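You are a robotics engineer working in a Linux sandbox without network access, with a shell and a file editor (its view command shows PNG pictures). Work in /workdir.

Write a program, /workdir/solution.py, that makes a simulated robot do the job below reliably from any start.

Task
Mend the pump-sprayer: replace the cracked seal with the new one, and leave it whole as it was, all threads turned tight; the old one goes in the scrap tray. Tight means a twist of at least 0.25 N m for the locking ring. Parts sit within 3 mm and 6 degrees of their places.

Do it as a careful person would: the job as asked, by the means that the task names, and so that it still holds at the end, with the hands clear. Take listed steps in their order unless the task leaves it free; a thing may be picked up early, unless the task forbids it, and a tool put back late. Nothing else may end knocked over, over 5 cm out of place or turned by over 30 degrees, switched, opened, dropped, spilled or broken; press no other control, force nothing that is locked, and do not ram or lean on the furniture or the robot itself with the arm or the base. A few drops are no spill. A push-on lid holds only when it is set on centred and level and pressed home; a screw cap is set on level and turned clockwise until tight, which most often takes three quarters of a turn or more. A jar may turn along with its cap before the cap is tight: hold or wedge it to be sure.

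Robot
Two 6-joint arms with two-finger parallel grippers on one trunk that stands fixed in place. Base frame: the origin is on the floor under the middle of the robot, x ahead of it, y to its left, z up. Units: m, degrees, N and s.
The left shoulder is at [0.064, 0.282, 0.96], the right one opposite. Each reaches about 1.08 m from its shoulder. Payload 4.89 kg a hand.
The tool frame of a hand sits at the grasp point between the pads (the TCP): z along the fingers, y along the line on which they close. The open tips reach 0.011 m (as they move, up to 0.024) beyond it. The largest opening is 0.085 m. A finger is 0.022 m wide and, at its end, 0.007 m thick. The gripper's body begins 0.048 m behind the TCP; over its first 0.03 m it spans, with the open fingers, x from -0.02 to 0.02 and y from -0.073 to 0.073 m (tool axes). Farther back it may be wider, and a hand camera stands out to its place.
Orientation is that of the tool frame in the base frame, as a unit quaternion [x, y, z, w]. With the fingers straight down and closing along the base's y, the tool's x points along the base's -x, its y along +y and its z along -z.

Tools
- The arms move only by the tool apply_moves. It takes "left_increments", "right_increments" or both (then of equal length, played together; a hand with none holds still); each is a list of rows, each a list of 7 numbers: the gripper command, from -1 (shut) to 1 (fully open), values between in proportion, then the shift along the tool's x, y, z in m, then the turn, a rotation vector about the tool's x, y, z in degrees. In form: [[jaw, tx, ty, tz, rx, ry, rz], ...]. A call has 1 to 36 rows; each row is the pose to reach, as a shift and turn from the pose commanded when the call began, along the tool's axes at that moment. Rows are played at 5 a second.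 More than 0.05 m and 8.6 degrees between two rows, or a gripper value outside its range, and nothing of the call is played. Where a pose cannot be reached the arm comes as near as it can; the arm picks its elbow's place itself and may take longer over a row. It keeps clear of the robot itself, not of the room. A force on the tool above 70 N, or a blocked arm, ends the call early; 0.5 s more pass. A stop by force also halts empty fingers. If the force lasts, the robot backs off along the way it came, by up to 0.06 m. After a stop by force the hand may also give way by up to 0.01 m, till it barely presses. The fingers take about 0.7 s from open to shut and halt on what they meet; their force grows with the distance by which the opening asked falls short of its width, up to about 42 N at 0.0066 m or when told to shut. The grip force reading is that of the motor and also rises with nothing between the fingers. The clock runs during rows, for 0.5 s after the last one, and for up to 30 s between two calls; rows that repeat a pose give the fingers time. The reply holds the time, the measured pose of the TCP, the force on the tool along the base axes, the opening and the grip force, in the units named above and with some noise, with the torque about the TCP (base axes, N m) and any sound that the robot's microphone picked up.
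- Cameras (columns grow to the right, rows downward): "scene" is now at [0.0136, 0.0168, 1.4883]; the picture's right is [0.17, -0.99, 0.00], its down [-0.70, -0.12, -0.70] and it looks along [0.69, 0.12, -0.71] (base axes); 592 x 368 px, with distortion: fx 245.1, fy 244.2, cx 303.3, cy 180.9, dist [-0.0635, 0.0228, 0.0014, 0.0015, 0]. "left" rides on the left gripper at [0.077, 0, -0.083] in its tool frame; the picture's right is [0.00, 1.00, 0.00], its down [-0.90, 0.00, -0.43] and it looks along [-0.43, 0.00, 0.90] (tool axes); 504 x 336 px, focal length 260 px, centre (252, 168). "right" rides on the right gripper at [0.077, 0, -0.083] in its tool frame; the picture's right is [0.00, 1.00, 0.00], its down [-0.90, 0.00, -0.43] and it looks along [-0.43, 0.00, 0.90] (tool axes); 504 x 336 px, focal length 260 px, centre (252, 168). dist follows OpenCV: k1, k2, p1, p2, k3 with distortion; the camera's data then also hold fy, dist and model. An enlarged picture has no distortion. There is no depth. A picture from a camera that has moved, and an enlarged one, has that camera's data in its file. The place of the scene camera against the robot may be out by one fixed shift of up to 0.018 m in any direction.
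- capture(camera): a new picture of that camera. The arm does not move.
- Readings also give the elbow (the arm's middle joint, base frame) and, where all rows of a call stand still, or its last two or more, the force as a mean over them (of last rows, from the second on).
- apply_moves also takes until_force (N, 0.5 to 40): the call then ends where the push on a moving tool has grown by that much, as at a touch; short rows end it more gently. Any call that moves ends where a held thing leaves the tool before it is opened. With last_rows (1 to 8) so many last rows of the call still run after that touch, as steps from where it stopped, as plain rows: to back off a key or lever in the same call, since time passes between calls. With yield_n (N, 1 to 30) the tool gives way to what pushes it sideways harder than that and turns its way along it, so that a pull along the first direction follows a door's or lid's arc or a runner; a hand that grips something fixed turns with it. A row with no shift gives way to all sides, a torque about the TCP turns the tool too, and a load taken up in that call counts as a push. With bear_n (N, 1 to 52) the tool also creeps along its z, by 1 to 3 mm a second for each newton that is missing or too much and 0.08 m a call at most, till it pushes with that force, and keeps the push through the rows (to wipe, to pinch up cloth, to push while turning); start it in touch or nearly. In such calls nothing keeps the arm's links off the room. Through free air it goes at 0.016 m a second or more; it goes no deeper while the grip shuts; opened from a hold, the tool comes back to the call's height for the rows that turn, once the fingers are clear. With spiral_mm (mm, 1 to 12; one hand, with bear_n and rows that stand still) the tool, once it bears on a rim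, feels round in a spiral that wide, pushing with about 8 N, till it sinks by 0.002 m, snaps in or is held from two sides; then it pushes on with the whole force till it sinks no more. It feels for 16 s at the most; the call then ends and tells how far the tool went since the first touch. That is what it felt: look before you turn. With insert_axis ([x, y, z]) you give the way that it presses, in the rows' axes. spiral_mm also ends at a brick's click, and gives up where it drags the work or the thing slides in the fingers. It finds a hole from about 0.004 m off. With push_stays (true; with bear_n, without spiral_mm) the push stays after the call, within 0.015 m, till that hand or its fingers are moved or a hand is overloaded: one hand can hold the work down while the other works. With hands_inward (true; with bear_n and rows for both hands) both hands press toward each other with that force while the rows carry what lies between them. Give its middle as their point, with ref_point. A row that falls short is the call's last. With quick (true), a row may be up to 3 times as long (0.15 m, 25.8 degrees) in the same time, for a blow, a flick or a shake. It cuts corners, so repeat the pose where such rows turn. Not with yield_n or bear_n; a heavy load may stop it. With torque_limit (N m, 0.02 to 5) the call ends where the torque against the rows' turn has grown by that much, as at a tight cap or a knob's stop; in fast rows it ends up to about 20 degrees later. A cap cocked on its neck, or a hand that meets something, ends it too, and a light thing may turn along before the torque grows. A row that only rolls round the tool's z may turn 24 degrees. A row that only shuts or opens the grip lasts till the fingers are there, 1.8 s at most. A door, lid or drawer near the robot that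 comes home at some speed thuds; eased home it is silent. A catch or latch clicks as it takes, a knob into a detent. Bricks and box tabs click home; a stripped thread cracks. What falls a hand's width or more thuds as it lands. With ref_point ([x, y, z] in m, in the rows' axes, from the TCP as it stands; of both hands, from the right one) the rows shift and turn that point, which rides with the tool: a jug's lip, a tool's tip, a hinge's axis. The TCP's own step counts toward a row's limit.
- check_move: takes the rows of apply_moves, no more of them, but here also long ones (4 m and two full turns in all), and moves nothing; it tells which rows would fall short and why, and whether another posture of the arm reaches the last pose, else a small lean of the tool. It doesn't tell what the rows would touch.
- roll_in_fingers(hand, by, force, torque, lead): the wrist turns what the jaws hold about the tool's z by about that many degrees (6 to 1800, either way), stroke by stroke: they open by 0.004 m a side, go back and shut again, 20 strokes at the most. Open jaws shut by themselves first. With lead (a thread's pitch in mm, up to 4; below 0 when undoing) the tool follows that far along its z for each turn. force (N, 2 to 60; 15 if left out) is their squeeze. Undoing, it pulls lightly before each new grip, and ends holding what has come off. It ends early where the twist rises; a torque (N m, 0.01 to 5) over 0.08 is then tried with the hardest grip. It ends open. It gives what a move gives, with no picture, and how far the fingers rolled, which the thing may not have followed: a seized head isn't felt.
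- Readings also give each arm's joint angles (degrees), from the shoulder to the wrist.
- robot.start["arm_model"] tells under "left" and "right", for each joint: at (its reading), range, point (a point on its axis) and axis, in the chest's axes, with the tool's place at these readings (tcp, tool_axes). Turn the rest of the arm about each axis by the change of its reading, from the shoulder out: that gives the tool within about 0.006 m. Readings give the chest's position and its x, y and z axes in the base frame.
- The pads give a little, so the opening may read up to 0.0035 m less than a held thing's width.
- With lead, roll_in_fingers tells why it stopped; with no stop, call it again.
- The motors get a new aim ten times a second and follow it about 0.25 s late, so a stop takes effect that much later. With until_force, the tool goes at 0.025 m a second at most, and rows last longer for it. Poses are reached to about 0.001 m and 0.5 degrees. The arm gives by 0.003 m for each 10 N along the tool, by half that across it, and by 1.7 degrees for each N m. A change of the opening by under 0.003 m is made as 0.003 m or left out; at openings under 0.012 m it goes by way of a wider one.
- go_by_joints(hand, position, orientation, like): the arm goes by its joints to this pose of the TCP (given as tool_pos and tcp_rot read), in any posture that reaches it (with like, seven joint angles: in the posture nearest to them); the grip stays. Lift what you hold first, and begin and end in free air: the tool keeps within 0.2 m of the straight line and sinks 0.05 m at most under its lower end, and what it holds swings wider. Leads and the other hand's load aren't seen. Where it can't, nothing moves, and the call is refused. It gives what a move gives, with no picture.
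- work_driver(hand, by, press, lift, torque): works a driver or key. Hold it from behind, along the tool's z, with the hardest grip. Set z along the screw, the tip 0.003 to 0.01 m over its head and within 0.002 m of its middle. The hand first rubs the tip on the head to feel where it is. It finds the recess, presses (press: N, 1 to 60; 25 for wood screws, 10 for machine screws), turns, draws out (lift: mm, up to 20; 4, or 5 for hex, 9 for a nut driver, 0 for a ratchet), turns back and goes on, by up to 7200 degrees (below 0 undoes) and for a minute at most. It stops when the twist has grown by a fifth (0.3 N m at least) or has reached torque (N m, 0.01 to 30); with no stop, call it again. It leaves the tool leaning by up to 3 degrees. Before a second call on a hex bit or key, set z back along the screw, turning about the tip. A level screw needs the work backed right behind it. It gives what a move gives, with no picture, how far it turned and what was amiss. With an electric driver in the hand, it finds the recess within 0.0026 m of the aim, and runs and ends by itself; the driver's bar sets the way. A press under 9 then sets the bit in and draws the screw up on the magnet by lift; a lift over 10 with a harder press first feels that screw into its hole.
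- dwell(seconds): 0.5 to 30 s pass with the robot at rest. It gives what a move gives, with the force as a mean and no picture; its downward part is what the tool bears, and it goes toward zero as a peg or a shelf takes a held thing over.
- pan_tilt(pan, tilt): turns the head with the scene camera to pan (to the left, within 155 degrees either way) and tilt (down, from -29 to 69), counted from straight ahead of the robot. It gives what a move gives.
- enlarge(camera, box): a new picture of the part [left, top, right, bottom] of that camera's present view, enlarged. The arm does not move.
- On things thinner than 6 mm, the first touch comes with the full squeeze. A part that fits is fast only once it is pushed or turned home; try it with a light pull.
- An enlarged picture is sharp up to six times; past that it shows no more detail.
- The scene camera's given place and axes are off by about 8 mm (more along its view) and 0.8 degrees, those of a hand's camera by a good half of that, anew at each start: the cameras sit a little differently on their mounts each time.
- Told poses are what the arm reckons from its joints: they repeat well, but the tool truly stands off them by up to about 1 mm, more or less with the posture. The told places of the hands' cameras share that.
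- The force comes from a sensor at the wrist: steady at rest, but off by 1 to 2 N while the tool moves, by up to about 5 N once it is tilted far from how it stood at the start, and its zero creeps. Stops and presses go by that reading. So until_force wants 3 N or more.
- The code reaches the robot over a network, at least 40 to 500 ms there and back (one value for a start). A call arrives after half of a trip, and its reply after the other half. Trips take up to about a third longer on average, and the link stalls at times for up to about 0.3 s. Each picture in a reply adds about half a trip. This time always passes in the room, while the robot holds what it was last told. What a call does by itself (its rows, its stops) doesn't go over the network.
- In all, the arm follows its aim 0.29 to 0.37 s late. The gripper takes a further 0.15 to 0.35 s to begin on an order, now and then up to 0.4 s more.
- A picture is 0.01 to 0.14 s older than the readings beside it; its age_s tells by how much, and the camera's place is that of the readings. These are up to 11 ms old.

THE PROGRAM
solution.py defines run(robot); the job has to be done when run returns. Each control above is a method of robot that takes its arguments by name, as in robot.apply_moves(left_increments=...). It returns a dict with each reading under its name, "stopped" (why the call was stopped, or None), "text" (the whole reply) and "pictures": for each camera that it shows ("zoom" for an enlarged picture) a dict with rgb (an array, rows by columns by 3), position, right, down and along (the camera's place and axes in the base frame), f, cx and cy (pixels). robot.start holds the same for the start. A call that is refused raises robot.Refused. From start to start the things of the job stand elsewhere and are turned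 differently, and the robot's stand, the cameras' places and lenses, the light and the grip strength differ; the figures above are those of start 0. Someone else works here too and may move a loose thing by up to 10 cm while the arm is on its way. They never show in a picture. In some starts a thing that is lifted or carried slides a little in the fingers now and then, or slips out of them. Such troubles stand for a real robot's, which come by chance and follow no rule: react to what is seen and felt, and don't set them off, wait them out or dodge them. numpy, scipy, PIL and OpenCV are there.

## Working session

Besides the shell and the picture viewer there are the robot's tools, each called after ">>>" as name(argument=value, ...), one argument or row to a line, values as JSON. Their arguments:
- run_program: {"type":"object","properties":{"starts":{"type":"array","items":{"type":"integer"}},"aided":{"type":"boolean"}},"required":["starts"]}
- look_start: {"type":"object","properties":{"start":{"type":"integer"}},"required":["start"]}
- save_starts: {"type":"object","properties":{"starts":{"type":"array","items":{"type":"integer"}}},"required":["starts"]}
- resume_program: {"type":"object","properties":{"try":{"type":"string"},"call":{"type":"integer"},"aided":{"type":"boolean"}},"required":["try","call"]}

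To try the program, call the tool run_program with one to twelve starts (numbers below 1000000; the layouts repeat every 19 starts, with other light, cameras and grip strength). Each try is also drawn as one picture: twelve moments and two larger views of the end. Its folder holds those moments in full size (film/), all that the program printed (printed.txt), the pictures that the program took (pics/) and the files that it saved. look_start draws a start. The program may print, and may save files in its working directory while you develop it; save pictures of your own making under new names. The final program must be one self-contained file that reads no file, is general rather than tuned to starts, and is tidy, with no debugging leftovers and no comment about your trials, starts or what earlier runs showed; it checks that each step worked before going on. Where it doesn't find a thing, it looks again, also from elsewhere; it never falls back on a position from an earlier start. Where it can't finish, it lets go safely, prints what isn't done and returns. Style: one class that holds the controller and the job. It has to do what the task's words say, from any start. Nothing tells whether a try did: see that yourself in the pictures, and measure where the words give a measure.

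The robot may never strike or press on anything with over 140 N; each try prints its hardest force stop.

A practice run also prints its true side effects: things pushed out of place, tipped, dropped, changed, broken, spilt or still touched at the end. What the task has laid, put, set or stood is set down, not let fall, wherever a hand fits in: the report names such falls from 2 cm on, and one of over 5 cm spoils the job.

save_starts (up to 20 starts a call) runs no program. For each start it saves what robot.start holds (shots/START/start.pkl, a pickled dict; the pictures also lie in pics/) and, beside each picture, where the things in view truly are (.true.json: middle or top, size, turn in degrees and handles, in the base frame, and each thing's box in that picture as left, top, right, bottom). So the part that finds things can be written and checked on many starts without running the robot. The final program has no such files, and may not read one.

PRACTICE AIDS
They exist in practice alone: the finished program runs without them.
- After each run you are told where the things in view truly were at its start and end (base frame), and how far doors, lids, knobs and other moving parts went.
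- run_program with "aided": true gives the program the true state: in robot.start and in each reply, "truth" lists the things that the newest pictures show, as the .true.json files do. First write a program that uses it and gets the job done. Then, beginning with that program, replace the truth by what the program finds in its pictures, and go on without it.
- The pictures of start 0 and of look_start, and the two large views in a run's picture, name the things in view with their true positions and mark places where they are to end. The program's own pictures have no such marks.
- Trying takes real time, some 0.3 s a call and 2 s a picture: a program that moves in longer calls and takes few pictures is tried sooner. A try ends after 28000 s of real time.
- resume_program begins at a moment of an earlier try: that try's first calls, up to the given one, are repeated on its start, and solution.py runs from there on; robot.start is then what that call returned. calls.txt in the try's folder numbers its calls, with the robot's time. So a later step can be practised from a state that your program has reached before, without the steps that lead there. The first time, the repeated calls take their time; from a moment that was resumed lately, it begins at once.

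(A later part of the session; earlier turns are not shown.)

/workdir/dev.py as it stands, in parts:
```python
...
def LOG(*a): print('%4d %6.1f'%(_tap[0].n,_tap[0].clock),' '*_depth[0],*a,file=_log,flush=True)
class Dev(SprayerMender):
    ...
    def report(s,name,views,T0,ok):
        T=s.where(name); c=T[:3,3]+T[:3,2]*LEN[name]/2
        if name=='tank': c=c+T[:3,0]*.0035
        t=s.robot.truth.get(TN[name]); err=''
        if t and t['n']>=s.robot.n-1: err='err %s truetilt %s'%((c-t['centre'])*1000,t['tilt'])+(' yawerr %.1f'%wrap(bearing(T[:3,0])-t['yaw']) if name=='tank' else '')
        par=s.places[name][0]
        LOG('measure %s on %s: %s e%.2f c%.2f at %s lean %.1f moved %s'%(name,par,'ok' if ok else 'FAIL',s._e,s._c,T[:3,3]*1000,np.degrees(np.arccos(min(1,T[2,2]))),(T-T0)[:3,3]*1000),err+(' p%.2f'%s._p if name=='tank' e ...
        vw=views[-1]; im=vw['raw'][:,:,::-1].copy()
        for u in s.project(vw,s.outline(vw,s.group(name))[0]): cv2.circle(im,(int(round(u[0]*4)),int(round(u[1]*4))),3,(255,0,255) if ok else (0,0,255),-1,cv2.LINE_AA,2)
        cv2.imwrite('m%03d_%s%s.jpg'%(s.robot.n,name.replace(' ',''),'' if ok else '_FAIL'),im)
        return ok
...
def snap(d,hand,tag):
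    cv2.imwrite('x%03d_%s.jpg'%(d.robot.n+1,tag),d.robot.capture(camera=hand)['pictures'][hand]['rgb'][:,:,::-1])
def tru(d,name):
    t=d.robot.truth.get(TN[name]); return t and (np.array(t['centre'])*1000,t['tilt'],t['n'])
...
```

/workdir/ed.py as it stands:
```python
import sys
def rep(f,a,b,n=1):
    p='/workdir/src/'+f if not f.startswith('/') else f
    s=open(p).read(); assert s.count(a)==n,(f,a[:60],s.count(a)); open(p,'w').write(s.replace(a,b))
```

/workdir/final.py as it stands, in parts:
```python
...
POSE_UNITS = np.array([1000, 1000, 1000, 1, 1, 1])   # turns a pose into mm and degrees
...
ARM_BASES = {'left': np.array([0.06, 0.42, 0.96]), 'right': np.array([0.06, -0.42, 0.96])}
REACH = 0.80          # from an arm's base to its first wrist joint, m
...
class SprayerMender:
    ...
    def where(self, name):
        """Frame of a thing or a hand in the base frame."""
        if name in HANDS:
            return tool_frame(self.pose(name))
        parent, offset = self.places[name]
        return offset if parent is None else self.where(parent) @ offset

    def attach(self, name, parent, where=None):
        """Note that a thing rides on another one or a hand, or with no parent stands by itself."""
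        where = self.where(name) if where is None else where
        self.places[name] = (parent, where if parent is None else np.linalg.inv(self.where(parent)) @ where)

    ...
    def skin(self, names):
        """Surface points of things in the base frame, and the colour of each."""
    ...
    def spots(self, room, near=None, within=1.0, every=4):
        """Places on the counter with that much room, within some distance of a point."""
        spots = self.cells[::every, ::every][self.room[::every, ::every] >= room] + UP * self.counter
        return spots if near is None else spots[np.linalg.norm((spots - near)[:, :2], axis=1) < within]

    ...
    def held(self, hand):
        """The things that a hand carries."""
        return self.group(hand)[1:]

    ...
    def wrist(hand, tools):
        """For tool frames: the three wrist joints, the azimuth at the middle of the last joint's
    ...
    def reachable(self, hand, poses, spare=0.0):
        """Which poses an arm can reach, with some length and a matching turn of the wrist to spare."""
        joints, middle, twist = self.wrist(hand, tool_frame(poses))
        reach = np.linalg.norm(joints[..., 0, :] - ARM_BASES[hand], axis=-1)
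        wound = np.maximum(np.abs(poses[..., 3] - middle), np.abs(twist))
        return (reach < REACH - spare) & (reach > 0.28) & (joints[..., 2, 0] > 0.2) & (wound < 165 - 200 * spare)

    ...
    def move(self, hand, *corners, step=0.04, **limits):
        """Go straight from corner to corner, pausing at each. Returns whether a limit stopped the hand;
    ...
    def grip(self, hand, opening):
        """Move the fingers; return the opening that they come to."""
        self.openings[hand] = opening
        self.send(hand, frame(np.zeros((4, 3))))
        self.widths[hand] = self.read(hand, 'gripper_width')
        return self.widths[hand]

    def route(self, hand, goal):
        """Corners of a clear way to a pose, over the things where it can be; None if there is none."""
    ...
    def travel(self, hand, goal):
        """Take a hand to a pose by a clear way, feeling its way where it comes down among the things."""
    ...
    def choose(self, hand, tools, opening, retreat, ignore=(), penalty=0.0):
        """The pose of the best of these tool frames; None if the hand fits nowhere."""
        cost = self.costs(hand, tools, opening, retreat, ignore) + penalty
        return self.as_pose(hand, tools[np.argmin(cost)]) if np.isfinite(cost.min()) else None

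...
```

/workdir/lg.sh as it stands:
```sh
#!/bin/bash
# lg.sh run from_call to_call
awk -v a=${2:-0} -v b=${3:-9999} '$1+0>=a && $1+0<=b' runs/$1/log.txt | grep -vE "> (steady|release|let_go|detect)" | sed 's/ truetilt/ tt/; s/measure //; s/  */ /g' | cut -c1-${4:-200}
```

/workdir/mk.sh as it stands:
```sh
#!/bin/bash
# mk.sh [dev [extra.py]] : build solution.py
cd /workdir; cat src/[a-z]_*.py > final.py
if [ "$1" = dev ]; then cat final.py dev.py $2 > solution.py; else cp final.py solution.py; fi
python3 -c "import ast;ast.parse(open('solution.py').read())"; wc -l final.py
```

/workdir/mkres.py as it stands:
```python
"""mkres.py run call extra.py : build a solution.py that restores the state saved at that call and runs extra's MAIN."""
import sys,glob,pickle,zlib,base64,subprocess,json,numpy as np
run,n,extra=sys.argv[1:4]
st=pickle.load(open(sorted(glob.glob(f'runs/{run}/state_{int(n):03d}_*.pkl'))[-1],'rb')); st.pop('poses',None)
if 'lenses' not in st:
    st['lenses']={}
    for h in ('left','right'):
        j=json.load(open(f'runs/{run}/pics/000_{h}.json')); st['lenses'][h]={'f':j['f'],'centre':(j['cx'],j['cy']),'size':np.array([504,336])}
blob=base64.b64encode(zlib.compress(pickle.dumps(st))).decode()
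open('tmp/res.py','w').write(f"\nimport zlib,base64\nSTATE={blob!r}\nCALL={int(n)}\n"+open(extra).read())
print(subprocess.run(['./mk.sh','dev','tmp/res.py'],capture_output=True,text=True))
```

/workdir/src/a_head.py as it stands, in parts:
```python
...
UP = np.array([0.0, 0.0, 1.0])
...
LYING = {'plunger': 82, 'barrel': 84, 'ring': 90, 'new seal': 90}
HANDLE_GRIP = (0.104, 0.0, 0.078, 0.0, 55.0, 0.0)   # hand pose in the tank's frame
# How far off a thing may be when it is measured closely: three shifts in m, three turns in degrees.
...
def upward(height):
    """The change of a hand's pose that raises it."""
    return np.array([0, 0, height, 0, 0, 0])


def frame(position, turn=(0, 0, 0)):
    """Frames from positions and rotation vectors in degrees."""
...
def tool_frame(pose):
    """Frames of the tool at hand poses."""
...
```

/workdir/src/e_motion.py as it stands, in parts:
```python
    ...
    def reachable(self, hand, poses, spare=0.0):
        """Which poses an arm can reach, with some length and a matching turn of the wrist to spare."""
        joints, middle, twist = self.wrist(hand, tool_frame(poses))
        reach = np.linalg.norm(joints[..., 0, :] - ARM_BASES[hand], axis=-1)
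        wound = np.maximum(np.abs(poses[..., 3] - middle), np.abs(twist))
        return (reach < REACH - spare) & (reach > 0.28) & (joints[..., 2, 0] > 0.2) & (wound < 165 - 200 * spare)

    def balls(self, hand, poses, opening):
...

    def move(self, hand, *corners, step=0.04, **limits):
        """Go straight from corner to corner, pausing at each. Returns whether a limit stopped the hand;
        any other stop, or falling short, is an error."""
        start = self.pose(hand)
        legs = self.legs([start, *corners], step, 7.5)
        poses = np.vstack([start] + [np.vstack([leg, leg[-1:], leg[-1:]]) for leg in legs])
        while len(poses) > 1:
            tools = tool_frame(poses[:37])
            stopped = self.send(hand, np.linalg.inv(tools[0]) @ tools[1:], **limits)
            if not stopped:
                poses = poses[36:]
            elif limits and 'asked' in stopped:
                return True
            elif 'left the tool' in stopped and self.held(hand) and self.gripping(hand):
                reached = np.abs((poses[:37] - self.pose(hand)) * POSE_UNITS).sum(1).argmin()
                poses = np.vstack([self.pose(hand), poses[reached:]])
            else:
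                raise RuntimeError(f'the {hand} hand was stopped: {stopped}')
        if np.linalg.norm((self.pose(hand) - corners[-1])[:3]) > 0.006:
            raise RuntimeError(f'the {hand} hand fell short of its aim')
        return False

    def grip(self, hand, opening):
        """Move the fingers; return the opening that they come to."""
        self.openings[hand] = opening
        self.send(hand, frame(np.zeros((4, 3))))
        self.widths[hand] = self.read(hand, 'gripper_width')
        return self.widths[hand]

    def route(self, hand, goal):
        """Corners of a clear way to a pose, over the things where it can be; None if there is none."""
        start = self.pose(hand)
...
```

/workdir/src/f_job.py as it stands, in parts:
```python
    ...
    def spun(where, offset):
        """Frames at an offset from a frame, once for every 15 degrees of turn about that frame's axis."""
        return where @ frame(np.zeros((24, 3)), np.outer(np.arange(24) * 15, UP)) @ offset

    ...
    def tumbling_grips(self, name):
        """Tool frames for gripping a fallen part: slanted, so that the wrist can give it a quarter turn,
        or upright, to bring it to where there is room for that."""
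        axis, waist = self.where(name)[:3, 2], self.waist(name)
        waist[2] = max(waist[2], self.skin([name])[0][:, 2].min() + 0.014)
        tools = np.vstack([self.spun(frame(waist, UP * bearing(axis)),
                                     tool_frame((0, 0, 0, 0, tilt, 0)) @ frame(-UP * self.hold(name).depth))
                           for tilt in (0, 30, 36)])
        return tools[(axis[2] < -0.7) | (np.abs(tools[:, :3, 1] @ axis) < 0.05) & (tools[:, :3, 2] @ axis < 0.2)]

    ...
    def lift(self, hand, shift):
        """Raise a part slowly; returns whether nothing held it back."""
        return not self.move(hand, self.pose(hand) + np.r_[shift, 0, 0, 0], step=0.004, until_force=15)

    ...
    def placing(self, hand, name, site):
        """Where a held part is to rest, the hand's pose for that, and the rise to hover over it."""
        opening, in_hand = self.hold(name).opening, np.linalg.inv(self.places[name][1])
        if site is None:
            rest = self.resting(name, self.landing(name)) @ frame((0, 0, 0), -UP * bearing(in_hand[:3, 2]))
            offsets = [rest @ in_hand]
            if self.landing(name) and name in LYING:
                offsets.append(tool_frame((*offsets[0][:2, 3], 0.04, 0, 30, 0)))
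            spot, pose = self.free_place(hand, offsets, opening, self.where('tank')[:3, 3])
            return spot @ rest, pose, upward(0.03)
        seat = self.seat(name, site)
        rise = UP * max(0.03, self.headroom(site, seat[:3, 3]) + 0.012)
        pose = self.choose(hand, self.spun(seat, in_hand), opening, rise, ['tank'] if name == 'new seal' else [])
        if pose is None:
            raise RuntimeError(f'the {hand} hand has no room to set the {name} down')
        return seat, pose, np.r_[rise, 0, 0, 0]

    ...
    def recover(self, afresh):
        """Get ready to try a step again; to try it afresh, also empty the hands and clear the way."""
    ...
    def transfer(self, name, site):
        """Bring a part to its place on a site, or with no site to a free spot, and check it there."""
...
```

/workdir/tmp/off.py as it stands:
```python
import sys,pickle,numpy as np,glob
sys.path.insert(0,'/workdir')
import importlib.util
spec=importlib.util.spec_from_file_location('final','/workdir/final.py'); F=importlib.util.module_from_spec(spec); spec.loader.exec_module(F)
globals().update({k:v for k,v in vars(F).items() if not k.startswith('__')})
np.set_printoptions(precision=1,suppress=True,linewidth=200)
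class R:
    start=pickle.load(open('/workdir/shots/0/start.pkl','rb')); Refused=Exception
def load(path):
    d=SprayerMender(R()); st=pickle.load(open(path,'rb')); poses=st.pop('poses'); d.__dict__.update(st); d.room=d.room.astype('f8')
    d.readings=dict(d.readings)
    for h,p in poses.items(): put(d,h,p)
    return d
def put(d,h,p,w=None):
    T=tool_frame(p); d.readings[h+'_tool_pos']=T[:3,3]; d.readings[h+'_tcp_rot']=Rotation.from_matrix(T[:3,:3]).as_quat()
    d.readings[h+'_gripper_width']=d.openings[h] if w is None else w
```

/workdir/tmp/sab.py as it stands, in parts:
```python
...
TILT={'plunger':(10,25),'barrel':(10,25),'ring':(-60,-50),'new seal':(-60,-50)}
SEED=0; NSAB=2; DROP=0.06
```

View /workdir/runs/077_start400/film.png

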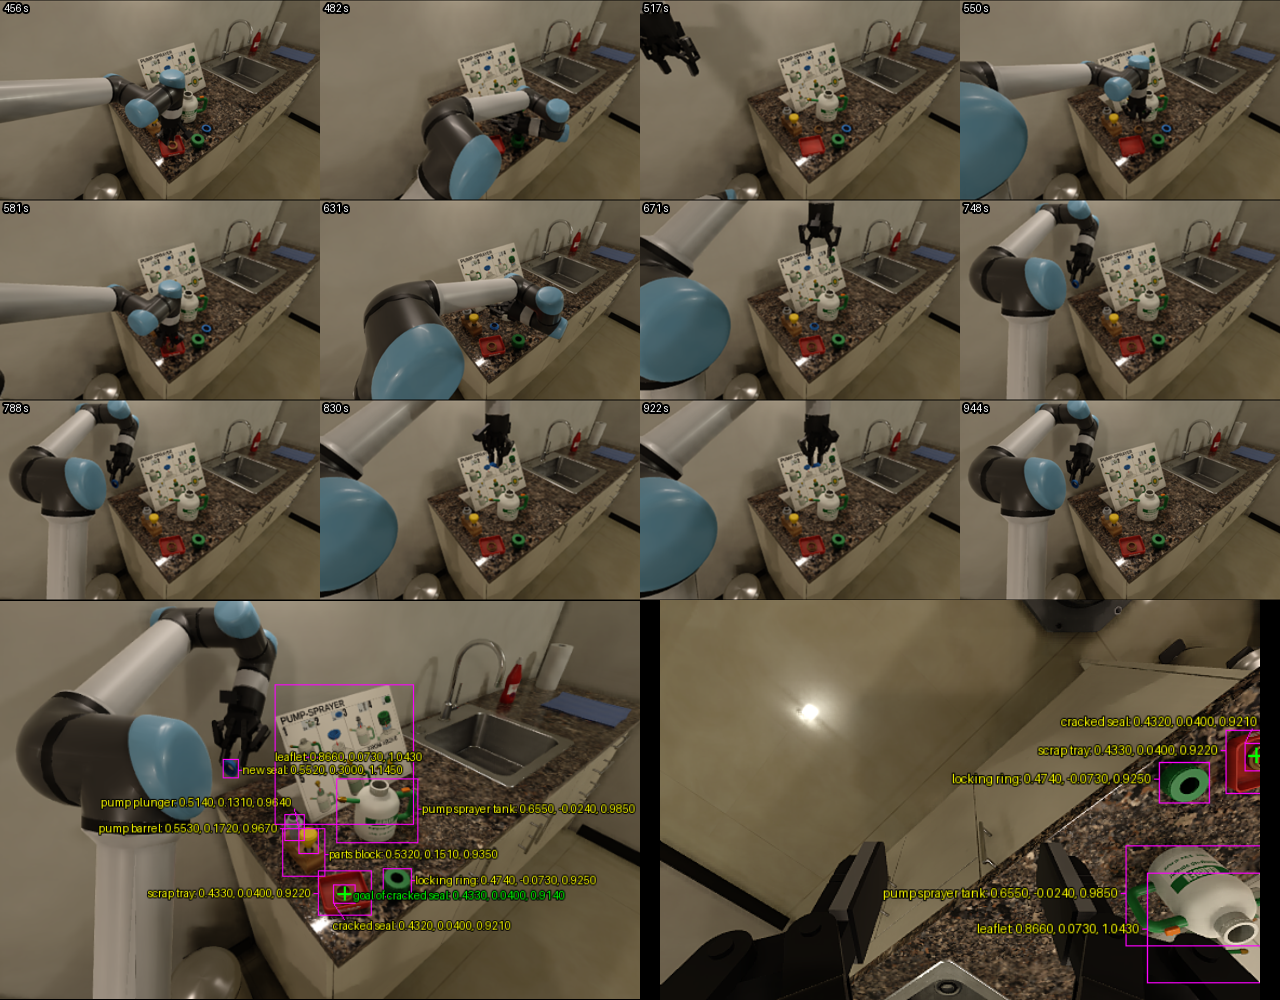

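```bash
cd /workdir && cat > tmp/p.py <<'E'
from ed import rep
rep('e_motion.py','''        """Which poses an arm can reach, with some length and a matching turn of the wrist to spare."""
''','''        """Which poses an arm can reach, with some length and a matching turn of the wrist to spare. A wrist
        that leans far over is kept from going beyond the hand, where a wall may be."""
''')
rep('e_motion.py','''        return (reach < REACH - spare) & (reach > 0.28) & (joints[..., 2, 0] > 0.2) & (wound < 165 - 200 * spare)
''','''        beyond = np.linalg.norm(joints[..., :2], axis=-1).max(-1) - np.linalg.norm(poses[..., :2], axis=-1)
        return ((reach < REACH - spare) & (reach > 0.28) & (joints[..., 2, 0] > 0.2) & (wound < 165 - 200 * spare)
                & ((poses[..., 4] > -28) | (beyond < 0.03)))
''')
E
PYTHONPATH=.:$PYTHONPATH python3 tmp/p.py; sed -i "s/^SEED=2; CASES=.*/SEED=2; CASES=[('new seal',None),('new seal',None),('new seal',None),('new seal',None),('new seal','tank')]/; s/-85,0\]/-80,0]/" tmp/x2.py; sed -i 's/np.arccos(min(1,T\[2,2\]))/np.arccos(np.clip(T[2,2],-1,1))/' dev.py; python3 mkres.py 055_start400 167 tmp/x2.py | cut -c1-200
```

```text
CompletedProcess(args=['./mk.sh', 'dev', 'tmp/res.py'], returncode=0, stdout='1660 final.py\n', stderr='')
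```

>>> resume_program(
  try="055_start400",
  call=167,
  aided=true,
)

```text
start 400: the program ran to its end; ended at 649 s after 55 calls; force stops 1, the hardest at 224 N; side effects: ps ring on the floor; pressed on sink unit with the arm or base; picture: runs/078_start400/film.png
truly, at the start (base frame, m): pump sprayer tank middle [0.679, -0.061, 0.985], turned -70.0 degrees; new seal middle [0.557, -0.116, 0.917], turned 121.0 degrees; pump barrel middle [0.678, -0.057, 1.036], turned -70.0 degrees; pump plunger middle [0.678, -0.057, 1.069], turned -70.0 degrees; locking ring middle [0.678, -0.057, 1.061], turned -70.0 degrees; scrap top [0.434, 0.041, 0.914], turned -69.0 degrees; parts block middle [0.532, 0.151, 0.935], turned -45.0 degrees; scrap tray middle [0.434, 0.041, 0.922], turned -69.0 degrees
truly, at the end (base frame, m): pump sprayer tank middle [0.641, -0.015, 0.985], turned -70.0 degrees; new seal middle [0.627, -0.09, 0.917], turned -66.0 degrees; pump barrel middle [0.552, 0.172, 0.967], turned -135.0 degrees; pump plunger middle [0.513, 0.131, 0.964], turned -75.0 degrees; locking ring middle [0.651, 0.493, 0.015], turned -92.0 degrees; cracked seal middle [0.437, 0.038, 0.921], turned -85.0 degrees; scrap top [0.433, 0.042, 0.914], turned -69.0 degrees; scrap tray middle [0.433, 0.042, 0.922], turned -69.0 degrees; parts block middle [0.532, 0.151, 0.935], turned -45.0 degrees
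truly, parts that move: sink unit cupboard door turns from 0 (shut) to 94 (open) degrees: 0 at the start, 0 to 0 on the way, 0 at the end
FAILED the left hand was stopped: stopped in row 14 (left hand): the arm was blocked (arm near the robot's body); the commanded pose is now the measured one
~~~~^^^
  File "solution.py", line 1771, in MAIN
    except RuntimeError as e: print('FAILED',e); d.recover(True)
                                                 ~~~~~~~~~^^^^^^
  File "solution.py", line 1359, in recover
    self.review()
    ~~~~~~~~~~~^^
  File "solution.py", line 1724, in g
    r=f(s,*a,**k)
  File "solution.py", line 1055, in review
    self.find(name)
    ~~~~~~~~~^^^^^^
  File "solution.py", line 1724, in g
    r=f(s,*a,**k)
  File "solution.py", line 1027, in find
    raise RuntimeError(f'the {name} is nowhere to be seen')
RuntimeError: the ring is nowhere to be seen
```

```bash
cd /workdir && ./lg.sh 078_start400 167 186 330 | grep -vE "guarded left free|on tank: FAIL|1269|1229|tank on None|block on None|tray on None|ring on None" | head -30
```

```text
 168 457.4 > grasp left new seal
 168 457.4 travel left [ 555.2 -120.6 979.7 256.6 18. -0. ]
 171 469.7 new seal on None: ok e1.00 c1.00 at [ 556.3 -114.7 909.1] lean 0.6 moved [ 0. 1.2 -0.4] err [-0.6 1.4 -0.9] tt 0 
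 174 474.5 new seal on None: ok e0.98 c1.00 at [ 556.2 -115. 909.2] lean 0.4 moved [-0.2 -0.4 -0.5] err [-0.8 1.1 -0.8] tt 0 
 176 478.8 grip left 0.03 -> 0.0318 N 7.2 F [0. 0.3 3.6]
 176 478.8 lift [0.0, 0.0, 40.0]
 177 482.1 travel left [ 590. -120. 979.5 41.4 -80. 0. ]
 181 497.3 !! apply_moves ['the left forearm leant on something, up to 319 N', 'hardest press of base, trunk or arm so far: 317 N', 'stops so far: 1, the hardest at 224 N', 'stopped in row 1 (left hand): the force on the tool passed its limit at 224 N (the readings are from after the stop); the commanded pose is now the measured
 181 497.3 grip left 0.07 -> 0.0563 N 0.1 F [ 101.8 11.1 -167. ]
 183 502.6 !! apply_moves ['the left forearm leant on something, up to 32 N', 'heard: thud, thud', 'hardest press of base, trunk or arm so far: 317 N', 'stops so far: 3, the hardest at 224 N', "stopped in row 14 (left hand): the arm was blocked (arm near the robot's body); the commanded pose is now the measured one"]
 183 502.6 > review
 184 510.6 !! apply_moves ['hardest press of base, trunk or arm so far: 317 N', 'stops so far: 3, the hardest at 224 N']
 185 511.6 !! apply_moves ['hardest press of base, trunk or arm so far: 317 N', 'stops so far: 3, the hardest at 224 N']
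```

View /workdir/runs/078_start400/film.png

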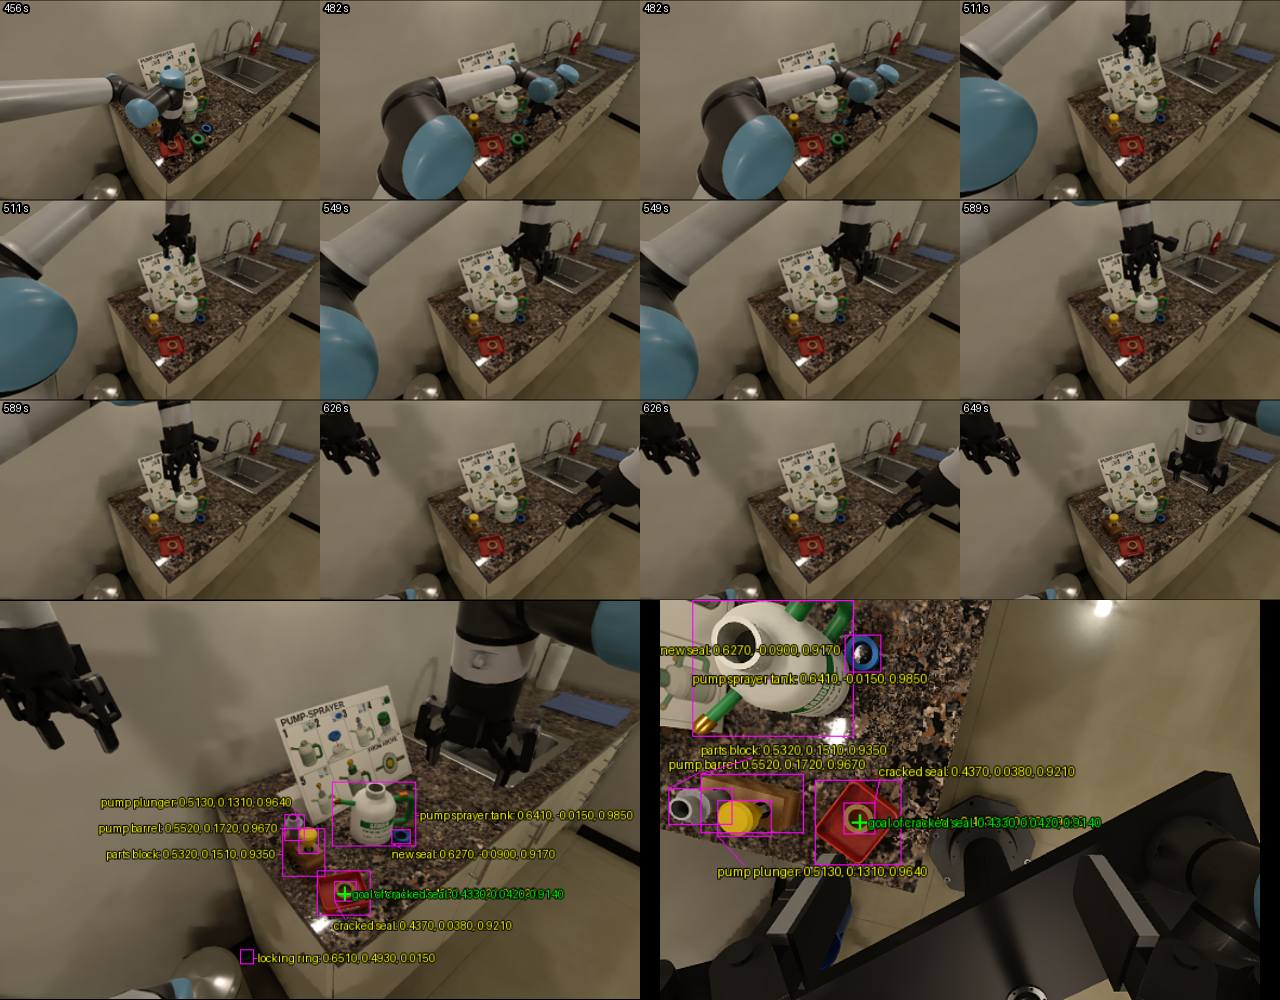

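```bash
cd /workdir && cat > tmp/p.py <<'E'
from ed import rep
rep('f_job.py','for tilt in (0, 30, 36)])','for tilt in (0, SLANT)])')
rep('f_job.py','0.04, 0, 30, 0)))','0.04, 0, SLANT, 0)))')
rep('a_head.py','''HANDLE_GRIP =''','''SLANT = 38            # tilt of a hand that picks up a fallen part to turn it, degrees
HANDLE_GRIP =''')
E
PYTHONPATH=.:$PYTHONPATH python3 tmp/p.py
cat > tmp/x2.py <<'E'
def throw(s,name,rng):
    hand='left'; w=s.where(name)[:3,3].copy(); w[2]=s.counter+0.014
    tools=s.spun(frame(w),tool_frame((0,0,0,0,38,0))@frame(-UP*0.017))
    pose=s.choose(hand,tools,0.062,UP*0.15,[name]); s.openings[hand]=0.062
    s.travel(hand,pose+upward(0.04)); s.move(hand,pose,step=0.005); s.grip(hand,0.03); s.attach(name,hand); s.lift(hand,UP*0.04)
    spot=s.spots(0.08,(s.where('tank')[:3,3]+s.where('tray')[:3,3])/2,0.2); others=cKDTree(s.skin([n for n in s.places if n not in s.held(hand)])[0][:,:2])
    spot=spot[others.query(spot[:,:2])[0]>0.05]
    for _ in range(80):
        p=spot[rng.integers(len(spot))]
        goal=np.r_[p[:2],s.counter+0.045,rng.uniform(-60,120),-62,0]
        if s.reachable(hand,goal,0.03) and s.reachable(hand,goal+upward(0.1),0.03) and s.route(hand,goal): break
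    else: raise RuntimeError('harness')
    s.travel(hand,goal); s.grip(hand,0.07)
    s.readings=s.robot.dwell(seconds=1.5); s.move(hand,goal+upward(0.1)); snap(s,'scene','drop'); snap(s,hand,'drop'); LOG('DROPPED',name,tru(s,name)); print('dropped',name,tru(s,name))
def MAIN(d):
    rng=np.random.default_rng(SEED)
    for name,site in CASES:
        try:
            throw(d,name,rng)
            d.recover(False)
            d.transfer(name,site); print('  ok',tru(d,name))
        except RuntimeError as e: print('FAILED',e); d.recover(True)
SEED=2; CASES=[('new seal',None),('new seal',None),('new seal',None),('new seal',None),('new seal','tank')]
E
python3 mkres.py 055_start400 167 tmp/x2.py | cut -c1-200
```

```text
CompletedProcess(args=['./mk.sh', 'dev', 'tmp/res.py'], returncode=0, stdout='1661 final.py\n', stderr='')
```

>>> resume_program(
  try="055_start400",
  call=167,
  aided=true,
)

```text
start 400: the program ran to its end; ended at 827 s after 124 calls; force stops 0; side effects: none; picture: runs/079_start400/film.png
truly, at the start (base frame, m): pump sprayer tank middle [0.679, -0.061, 0.985], turned -70.0 degrees; new seal middle [0.557, -0.116, 0.917], turned 121.0 degrees; pump barrel middle [0.678, -0.057, 1.036], turned -70.0 degrees; pump plunger middle [0.678, -0.057, 1.069], turned -70.0 degrees; locking ring middle [0.678, -0.057, 1.061], turned -70.0 degrees; scrap top [0.434, 0.041, 0.914], turned -69.0 degrees; parts block middle [0.532, 0.151, 0.935], turned -45.0 degrees; scrap tray middle [0.434, 0.041, 0.922], turned -69.0 degrees
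truly, at the end (base frame, m): pump sprayer tank middle [0.641, -0.015, 0.985], turned -70.0 degrees; new seal middle [0.589, 0.089, 0.917], turned -68.0 degrees; pump barrel middle [0.553, 0.172, 0.967], turned -135.0 degrees; pump plunger middle [0.514, 0.131, 0.964], turned -75.0 degrees; locking ring middle [0.475, -0.07, 0.925], turned 45.0 degrees; cracked seal middle [0.437, 0.038, 0.921], turned -85.0 degrees; scrap top [0.433, 0.042, 0.914], turned -69.0 degrees
truly, parts that move: sink unit cupboard door turns from 0 (shut) to 94 (open) degrees: 0 at the start, 0 to 0 on the way, 0 at the end
dropped new seal (array([577., -89., 932.]), 90, 181)
  ok (array([610., 276., 917.]), 0, 227)
FAILED the left hand was stopped: stopped in row 7 (left hand): the held thing left the tool; the commanded pose is now the measured one
dropped new seal (array([589.,  89., 917.]), 0, 257)
FAILED the left hand fell short of its aim
Trying again: there is no place to carry the sprayer to.
Trying again: there is no place to carry the sprayer to.
Trying again: there is no place to carry the sprayer to.
Trying again: there is no place to carry the sprayer to.
Traceback (most recent call last):
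  File "solution.py", line 1743, in run
    try: MAIN(d)
         ~~~~^^^
  File "solution.py", line 1769, in MAIN
    throw(d,name,rng)
    ~~~~~^^^^^^^^^^^^
  File "solution.py", line 1755, in throw
    s.travel(hand,pose+upward(0.04)); s.move(hand,pose,step=0.005); s.grip(hand,0.03); s.attach(name,hand); s.lift(hand,UP*0.04)
                  ~~~~^~~~~~~~~~~~~
TypeError: unsupported operand type(s) for +: 'NoneType' and 'float'
```

```bash
cd /workdir && ./lg.sh 079_start400 194 285 200 | grep -vE "guarded left free|on tank: FAIL|1269|1229|tank on None|block on None|tray on None|ring on None|> (take|review|make)" | head -60
```

```text
 194 525.3 new seal on None: FAIL e0.40 c-1.00 at [ 571.4 -100.6 909.5] lean 0.0 moved [0. 0. 0.] err [ -5.6 -11.6 -15.5] tt 90 
 194 525.3 new seal on None: FAIL e0.40 c-1.00 at [584.2 -82. 909.5] lean 0.0 moved [0. 0. 0.] err [ 7.2 7. -15.5] tt 90 
 194 525.3 new seal on None: FAIL e0.45 c-1.00 at [585.4 -93. 909.5] lean 0.0 moved [0. 0. 0.] err [ 8.4 -4. -15.5] tt 90 
 194 525.3 new seal on None: ok e0.87 c0.97 at [581. -82.2 932.6] lean 90.0 moved [0.1 0.2 0.8] err [-0.2 1.2 0.6] tt 90 
 194 525.3 > transfer new seal None
 194 525.3 > grasp left new seal
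 194 525.3 travel left [ 566.2 -101.7 991. 233. 38. 0. ]
 197 552.7 new seal on None: ok e0.97 c1.00 at [581.3 -81.9 931.3] lean 91.2 moved [ 0.4 0.2 -1.4] err [ 0.2 1.4 -0.9] tt 90 
 200 557.5 new seal on None: ok e0.99 c1.00 at [582.2 -80.8 931.2] lean 91.0 moved [ 0.8 1.1 -1. ] err [ 0.9 2.6 -1. ] tt 90 
 202 561.4 grip left 0.03 -> 0.0297 N 9.3 F [0.5 1.2 3. ]
 202 561.4 lift [0.0, 0.0, 30.0]
 204 564.2 new seal on left: ok e0.98 c0.98 at [581.3 -81.9 960.7] lean 89.6 moved [-0.9 -0.8 -0.3] err [-1. 0.5 -0.3] tt 90 rel [-9.5 0.6 25.8] w 30.1 N 9.5
 204 564.2 > set_down left new seal None
 204 564.2 travel left [603.4 287.7 963. 300.8 -51.4 -0.7]
 207 579.2 new seal on left: ok e1.00 c1.00 at [611.2 275.1 939.5] lean 1.3 moved [0.8 0.5 0.4] err [ 0.3 -0. -0.5] tt 1 rel [-9.2 -0.4 25.5] w 30.1 N 9.1
 209 583.9 guarded left stop short [0.1 0.3 7.6] z 932.8 F [-1.5 1.6 1.6]
 210 585.8 grip left 0.062 -> 0.0623 N 0.2 F [-1.8 1.1 1. ]
 211 587.6 > grasp left new seal
 211 587.6 travel left [610.3 274.9 981.1 300.6 -0. 0. ]
 213 590.5 new seal on None: ok e0.97 c1.00 at [609.7 275.3 908.3] lean 0.7 moved [-0.7 0.4 -1.8] err [-1.4 0.4 -1.7] tt 0 
 216 595.5 new seal on None: ok e0.93 c1.00 at [609.5 275.7 908.1] lean 0.3 moved [-0.1 0.3 -1.6] err [-1.5 0.8 -1.9] tt 0 
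 218 599.7 grip left 0.03 -> 0.0315 N 7.1 F [-0.2 -0.8 0.9]
 218 599.7 lift [0.0, 0.0, 30.0]
 220 602.5 new seal on left: ok e0.99 c1.00 at [610.4 274.8 940. ] lean 0.1 moved [ 0.6 -1. -0. ] err [-0.6 -0.2 -0. ] tt 0 rel [ 0.8 -0.4 25.9] w 31.5 N 6.8
 220 602.5 > set_down left new seal None
 220 602.5 travel left [609.1 275.8 965.3 296.2 -0.6 0. ]
 222 604.3 new seal on left: ok e0.98 c1.00 at [610.3 274.4 939. ] lean 0.3 moved [-0.3 -0.6 0.1] err [-0.7 -0.5 -0. ] tt 0 rel [ 1.2 0.1 25.7] w 31.5 N 6.4
 224 608.7 guarded left stop short [-0.3 -0.2 7.2] z 935.4 F [ 0.4 -0.6 0.4]
 225 610.9 grip left 0.062 -> 0.0623 N 0.2 F [ 0.5 -0.4 0.4]
 227 612.7 new seal on None: ok e1.00 c1.00 at [609.6 276.8 907.9] lean 0.6 moved [ 0.1 1.5 -1.7] err [-0.5 0.9 -2.1] tt 0 
 227 612.7 travel left [599.5 279.5 976.9 165. 38. 0. ]
 231 634.0 grip left 0.03 -> 0.0276 N 0.0 F [-0.6 1.6 0.9]
 231 634.0 lift [0.0, 0.0, 40.0]
 232 635.7 !! apply_moves ['stopped in row 7 (left hand): the held thing left the tool; the commanded pose is now the measured one']
 244 657.1 travel left [ 360. 420. 1300. 180. 0. 0.]
 245 661.1 new seal on None: ok e0.87 c0.98 at [612.8 276.1 909.2] lean 0.4 moved [-0.4 -0.5 -0.3] err [-1.2 1.1 -0.8] tt 0 
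 245 661.1 travel left [602.6 278.8 976.9 165. 38. 0. ]
 249 694.2 grip left 0.03 -> 0.0308 N 12.1 F [-0.5 1.8 1.3]
 249 694.2 lift [0.0, 0.0, 40.0]
 250 697.6 travel left [550. 60. 954.5 41.2 -62. 0. ]
 253 716.2 grip left 0.07 -> 0.0703 N 0.1 F [0.2 2.3 1.2]
 257 720.2 DROPPED new seal (array([589., 89., 917.]), 0, 257)
 258 725.0 RAISE review RuntimeError('the left hand fell short of its aim')
 270 743.6 travel left [ 360. 420. 1300. 180. 0. 0.]
 271 747.6 new seal on None: ok e0.93 c0.88 at [588.5 89.2 909.6] lean 0.9 moved [ 0.9 -0.4 0.1] err [-0.4 0.3 -0.4] tt 0 
 271 747.6 > shift_tank
 271 747.6 RAISE shift_tank RuntimeError('there is no place to carry the sprayer to')
 271 747.6 > find tank
 275 769.1 travel left [ 360. 420. 1300. 180. 0. 0.]
 276 775.4 > shift_tank
 276 775.4 RAISE shift_tank RuntimeError('there is no place to carry the sprayer to')
 276 775.4 > find tank
 280 786.3 travel left [ 360. 420. 1300. 180. 0. 0.]
 281 792.6 > shift_tank
 281 792.6 RAISE shift_tank RuntimeError('there is no place to carry the sprayer to')
 281 792.6 > find tank
 285 803.5 travel left [ 360. 420. 1300. 180. 0. 0.]
```

```bash
cd /workdir && ./lg.sh 079_start400 250 262 260; python3 - <<'E'
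import sys; sys.path.insert(0,'tmp')
from off import *
d=load(sorted(glob.glob('runs/079_start400/state_*_make_room.pkl'))[-1])
for p in ([550,60,954.5,41.2,-62,0],[550,60,1054.5,41.2,-62,0],[550,60,1269,41.2,-62,0],[603,287,963,300.8,-51.4,0]):
    p=np.array(p)/POSE_UNITS; j,m,t=d.wrist('left',tool_frame(p)); print(j*1000,m,t,np.linalg.norm(j[0]-ARM_BASES['left']))
E
```

```text
 250 697.6 guarded left free short [-0.3 -0.4 0.2] z 976.2 F [-0.4 1.5 0.5]
 250 697.6 travel left [550. 60. 954.5 41.2 -62. 0. ]
 252 714.0 guarded left free short [-0.2 0.1 0.1] z 954.6 F [0.5 2.6 1.1]
 253 716.2 grip left 0.07 -> 0.0703 N 0.1 F [0.2 2.3 1.2]
 257 720.2 DROPPED new seal (array([589., 89., 917.]), 0, 257)
 257 720.2 > review
 257 720.2 travel left [ 557.1 49.5 1269.5 143.3 0. 0. ]
 258 725.0 RAISE review RuntimeError('the left hand fell short of its aim')
 258 725.0 > review
 258 725.0 travel left [ 557.1 49.5 1269.5 143.3 0. 0. ]
 260 726.5 travel left [ 557.1 49.5 1269.5 68.3 0. 0. ]
 262 730.1 travel left [ 493. 97.3 1269.5 113.3 -22. 0. ]
[[ 410.9   84.1 1051.8]
 [ 318.2  -12.7 1051.8]
 [ 389.2  -80.7 1068.1]] 136.24474985980345 100.64910461006512 0.49434958655543726
[[ 410.9   84.1 1151.8]
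 [ 318.2  -12.7 1151.8]
 [ 389.2  -80.7 1168.1]] 136.24474985980345 100.64910461006512 0.5222551715312166
[[ 410.9   84.1 1366.3]
 [ 318.2  -12.7 1366.3]
 [ 389.2  -80.7 1382.6]] 136.24474985980345 100.64910461006512 0.6332946493816723
[[ 366.7  539.1 1093.6]
 [ 415.2  414.1 1093.6]
 [ 506.2  449.5 1114. ]] 201.21587618212587 -105.14422316941578 0.35507989547922436
```

```bash
cd /workdir && cat > tmp/p.py <<'E'
from ed import rep
rep('e_motion.py','''    def move(self, hand, *corners, step=0.04, **limits):
        """Go straight from corner to corner, pausing at each. Returns whether a limit stopped the hand;
        any other stop, or falling short, is an error."""
        start''','''    def follow(self, hand, corners, step, limits):
        """Go straight from corner to corner, pausing at each. Returns whether a limit stopped the hand;
        any other stop is an error."""
        start''')
rep('e_motion.py','''        if np.linalg.norm((self.pose(hand) - corners[-1])[:3]) > 0.006:
            raise RuntimeError(f'the {hand} hand fell short of its aim')
        return False
''','''        return False

    def move(self, hand, *corners, step=0.04, **limits):
        """Follow corners and make sure that the last is reached, unless a limit stops the hand; tell if one did."""
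        for way in (corners, corners[-1:]):
            if self.follow(hand, way, step, limits):
                return True
            if np.linalg.norm((self.pose(hand) - corners[-1])[:3]) < 0.006:
                return False
        raise RuntimeError(f'the {hand} hand fell short of its aim')
''')
E
PYTHONPATH=.:$PYTHONPATH python3 tmp/p.py; sed -i "s/^SEED=0; NSAB=2/SEED=5; NSAB=2/; s/>0.04\]/>0.055]/" tmp/sab.py; ./mk.sh dev tmp/sab.py
```

```text
1668 final.py
```

>>> run_program(
  starts=[399,410,411,412,413,414],
  aided=true,
)

```text
start 399: the program ran to its end; ended at 1204 s after 441 calls; force stops 0; side effects: none; picture: runs/080_start399/film.png
truly, at the start (base frame, m): pump sprayer tank middle [0.627, 0.055, 0.985], turned -60.0 degrees; new seal middle [0.535, 0.038, 0.917], turned 116.0 degrees; pump barrel middle [0.625, 0.058, 1.036], turned -60.0 degrees; pump plunger middle [0.625, 0.058, 1.069], turned -60.0 degrees; locking ring middle [0.625, 0.058, 1.061], turned -60.0 degrees; scrap top [0.411, 0.131, 0.914], turned -67.0 degrees; scrap tray middle [0.411, 0.131, 0.922], turned -67.0 degrees; parts block middle [0.497, 0.257, 0.935], turned -45.0 degrees
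truly, at the end (base frame, m): pump sprayer tank middle [0.627, 0.055, 0.985], turned -60.0 degrees; pump barrel middle [0.626, 0.059, 1.036], turned 161.0 degrees; pump plunger middle [0.625, 0.059, 1.069], turned -60.0 degrees; locking ring middle [0.625, 0.058, 1.061], turned 39.0 degrees; cracked seal middle [0.409, 0.13, 0.921], turned 49.0 degrees; scrap top [0.411, 0.131, 0.914], turned -67.0 degrees; parts block middle [0.496, 0.256, 0.935], turned -45.0 degrees
truly, parts that move: sink unit cupboard door turns from 0 (shut) to 94 (open) degrees: 0 at the start, 0 to 0 on the way, 0 at the end
SAB [('ring', None), ('barrel', 'block')]
dropped ring (array([539., 116., 939.]), 90, 114)
Trying again: sabotage.
dropped barrel (array([532., 157., 928.]), 84, 193)
Trying again: sabotage.
The sprayer has its new seal and is whole again; the old seal is in the tray.

start 410: the program ran to its end; ended at 352 s after 134 calls; force stops 0; side effects: ps barrel is still touched; ps tank is still touched; picture: runs/080_start410/film.png
truly, at the start (base frame, m): pump sprayer tank middle [0.514, 0.126, 0.985], turned -48.0 degrees; new seal middle [0.501, 0.038, 0.917], turned 121.0 degrees; pump barrel middle [0.512, 0.128, 1.036], turned -48.0 degrees; pump plunger middle [0.512, 0.128, 1.069], turned -48.0 degrees; locking ring middle [0.512, 0.128, 1.061], turned -48.0 degrees; scrap top [0.332, 0.101, 0.914], turned -26.0 degrees; parts block middle [0.426, 0.257, 0.935], turned -45.0 degrees; scrap tray middle [0.332, 0.101, 0.922], turned -26.0 degrees
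truly, at the end (base frame, m): pump sprayer tank middle [0.596, 0.137, 0.985], turned -64.0 degrees; new seal middle [0.501, 0.038, 0.917], turned 121.0 degrees; pump barrel middle [0.595, 0.139, 1.129], turned -64.0 degrees; pump plunger middle [0.407, 0.237, 0.964], turned -60.0 degrees; locking ring middle [0.46, 0.155, 0.925], turned 53.0 degrees; cracked seal middle [0.595, 0.14, 1.061], turned -64.0 degrees; scrap top [0.332, 0.101, 0.914], turned -26.0 degrees; leaflet middle [0.725, 0.263, 1.043], turned -36.0 degrees; parts block middle [0.426, 0.257, 0.935], turned -45.0 degrees; scrap tray middle [0.332, 0.101, 0.922], turned -26.0 degrees
truly, parts that move: sink unit cupboard door turns from 0 (shut) to 94 (open) degrees: 0 at the start, 0 to 0 on the way, 0 at the end
SAB [('ring', 'tank'), ('barrel', 'block')]
er(*steps[0])
    ~~~~~~~~~~~~~^^^^^^^^^^^
  File "solution.py", line 1732, in g
    r=f(s,*a,**k)
  File "solution.py", line 1386, in transfer
    self.set_down(hand, name, site)
    ~~~~~~~~~~~~~^^^^^^^^^^^^^^^^^^
  File "solution.py", line 1764, in _sab
    p=spot[s.rng.integers(len(spot))]; low=s.pose(hand)[2]-s.skin([name])[0][:,2].min()
           ~~~~~~~~~~~~~~^^^^^^^^^^^
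  File "numpy/random/_generator.pyx", line 677, in numpy.random._generator.Generator.integers
  File "numpy/random/_bounded_integers.pyx", line 1334, in numpy.random._bounded_integers._rand_int64
ValueError: high <= 0

start 411: the program ran to its end; ended at 1414 s after 508 calls; force stops 0; side effects: none; picture: runs/080_start411/film.png
truly, at the start (base frame, m): pump sprayer tank middle [0.776, -0.062, 0.985], turned -97.0 degrees; new seal middle [0.648, -0.076, 0.917], turned 110.0 degrees; pump barrel middle [0.777, -0.059, 1.036], turned -96.0 degrees; pump plunger middle [0.777, -0.059, 1.069], turned -97.0 degrees; locking ring middle [0.777, -0.059, 1.061], turned -97.0 degrees; scrap top [0.524, 0.033, 0.914], turned -48.0 degrees; parts block middle [0.568, 0.257, 0.935], turned -45.0 degrees; scrap tray middle [0.524, 0.033, 0.922], turned -48.0 degrees
truly, at the end (base frame, m): pump sprayer tank middle [0.777, -0.062, 0.985], turned -96.0 degrees; pump barrel middle [0.777, -0.06, 1.036], turned -38.0 degrees; pump plunger middle [0.777, -0.059, 1.069], turned 144.0 degrees; locking ring middle [0.777, -0.059, 1.061], turned -149.0 degrees; cracked seal middle [0.523, 0.038, 0.921], turned -92.0 degrees; scrap top [0.525, 0.033, 0.914], turned -48.0 degrees; parts block middle [0.567, 0.26, 0.935], turned -47.0 degrees
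truly, parts that move: sink unit cupboard door turns from 0 (shut) to 94 (open) degrees: 0 at the start, 0 to 0 on the way, 0 at the end
SAB [('plunger', 'block'), ('ring', None)]
dropped plunger (array([595., 177., 926.]), 82, 68)
Trying again: sabotage.
Trying again: the plunger does not go into its place.
Trying again: there is no clear way for the left hand.
Trying again: the right hand was stopped: stopped in row 8 (right hand): the held thing left the tool; the commanded pose is now the measured one.
The sprayer has its new seal and is whole again; the old seal is in the tray.

start 412: the program ran to its end; ended at 1153 s after 459 calls; force stops 0; side effects: none; picture: runs/080_start412/film.png
truly, at the start (base frame, m): pump sprayer tank middle [0.82, -0.142, 0.985], turned -29.0 degrees; new seal middle [0.74, -0.132, 0.917], turned 127.0 degrees; pump barrel middle [0.816, -0.14, 1.036], turned -29.0 degrees; pump plunger middle [0.816, -0.14, 1.069], turned -29.0 degrees; locking ring middle [0.816, -0.14, 1.061], turned -29.0 degrees; scrap top [0.652, 0.066, 0.914], turned -44.0 degrees; parts block middle [0.603, 0.151, 0.935], turned -45.0 degrees; scrap tray middle [0.652, 0.066, 0.922], turned -44.0 degrees
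truly, at the end (base frame, m): pump sprayer tank middle [0.819, -0.144, 0.985], turned -28.0 degrees; pump barrel middle [0.817, -0.142, 1.036], turned -14.0 degrees; pump plunger middle [0.816, -0.141, 1.069], turned -110.0 degrees; locking ring middle [0.816, -0.142, 1.061], turned 37.0 degrees; cracked seal middle [0.649, 0.07, 0.921], turned 150.0 degrees; scrap top [0.656, 0.069, 0.914], turned -46.0 degrees
truly, parts that move: sink unit cupboard door turns from 0 (shut) to 94 (open) degrees: 0 at the start, 0 to 0 on the way, 0 at the end
SAB [('ring', 'tank'), ('plunger', 'block')]
dropped plunger (array([ 703., -113.,  926.]), 82, 82)
Trying again: sabotage.
Trying again: the right hand cannot get at the plunger.
Trying again: there is no clear way for the left hand.
The sprayer has its new seal and is whole again; the old seal is in the tray.

start 413: the program ran to its end; ended at 1201 s after 467 calls; force stops 0; side effects: none; picture: runs/080_start413/film.png
truly, at the start (base frame, m): pump sprayer tank middle [0.575, -0.014, 0.985], turned -99.0 degrees; new seal middle [0.444, -0.168, 0.917], turned 112.0 degrees; pump barrel middle [0.576, -0.01, 1.036], turned -98.0 degrees; pump plunger middle [0.576, -0.01, 1.069], turned -99.0 degrees; locking ring middle [0.576, -0.01, 1.061], turned -99.0 degrees; scrap top [0.454, 0.216, 0.914], turned -106.0 degrees; scrap tray middle [0.454, 0.216, 0.922], turned -106.0 degrees; parts block middle [0.633, 0.23, 0.935], turned -90.0 degrees
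truly, at the end (base frame, m): pump sprayer tank middle [0.58, -0.015, 0.985], turned -102.0 degrees; pump barrel middle [0.582, -0.012, 1.036], turned -104.0 degrees; pump plunger middle [0.581, -0.011, 1.069], turned -98.0 degrees; locking ring middle [0.581, -0.012, 1.061], turned -152.0 degrees; cracked seal middle [0.454, 0.21, 0.921], turned -90.0 degrees; scrap top [0.454, 0.215, 0.914], turned -106.0 degrees; scrap tray middle [0.454, 0.215, 0.922], turned -106.0 degrees
truly, parts that move: sink unit cupboard door turns from 0 (shut) to 94 (open) degrees: 0 at the start, 0 to 0 on the way, 0 at the end
SAB [('ring', None), ('ring', 'tank')]
Trying again: there is no clear way for the left hand.
dropped ring (array([681.,  63., 925.]), 180, 232)
Trying again: sabotage.
Trying again: there is no clear way for the left hand.
Trying again: the ring does not go into its place.
Trying again: the ring does not go into its place.
The sprayer has its new seal and is whole again; the old seal is in the tray.

start 414: the program ran to its end; ended at 1081 s after 432 calls; force stops 1, the hardest at 70 N; side effects: none; picture: runs/080_start414/film.png
truly, at the start (base frame, m): pump sprayer tank middle [0.691, 0.024, 0.985], turned 10.0 degrees; new seal middle [0.703, -0.077, 0.917], turned 143.0 degrees; pump barrel middle [0.687, 0.023, 1.036], turned 10.0 degrees; pump plunger middle [0.687, 0.023, 1.069], turned 10.0 degrees; locking ring middle [0.687, 0.023, 1.061], turned 10.0 degrees; scrap top [0.448, 0.046, 0.914], turned -44.0 degrees; scrap tray middle [0.448, 0.046, 0.922], turned -44.0 degrees; parts block middle [0.568, 0.186, 0.935], turned -45.0 degrees
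truly, at the end (base frame, m): pump sprayer tank middle [0.69, 0.025, 0.985], turned 9.0 degrees; pump barrel middle [0.687, 0.024, 1.036], turned -69.0 degrees; pump plunger middle [0.686, 0.024, 1.069], turned 10.0 degrees; locking ring middle [0.686, 0.024, 1.061], turned 97.0 degrees; cracked seal middle [0.444, 0.046, 0.921], turned -119.0 degrees; scrap top [0.443, 0.052, 0.914], turned -45.0 degrees
truly, parts that move: sink unit cupboard door turns from 0 (shut) to 94 (open) degrees: 0 at the start, 0 to 0 on the way, 0 at the end
SAB [('barrel', 'tank'), ('barrel', 'block')]
dropped barrel (array([578.,   3., 962.]), 0, 137)
Trying again: sabotage.
Trying again: the left hand was stopped: stopped in row 9 (left hand): the force on the tool passed its limit at 70 N (the readings are from after the stop); the commanded pose is now the measured one.
dropped barrel (array([537., -50., 928.]), 84, 274)
Trying again: sabotage.
The sprayer has its new seal and is whole again; the old seal is in the tray.
```

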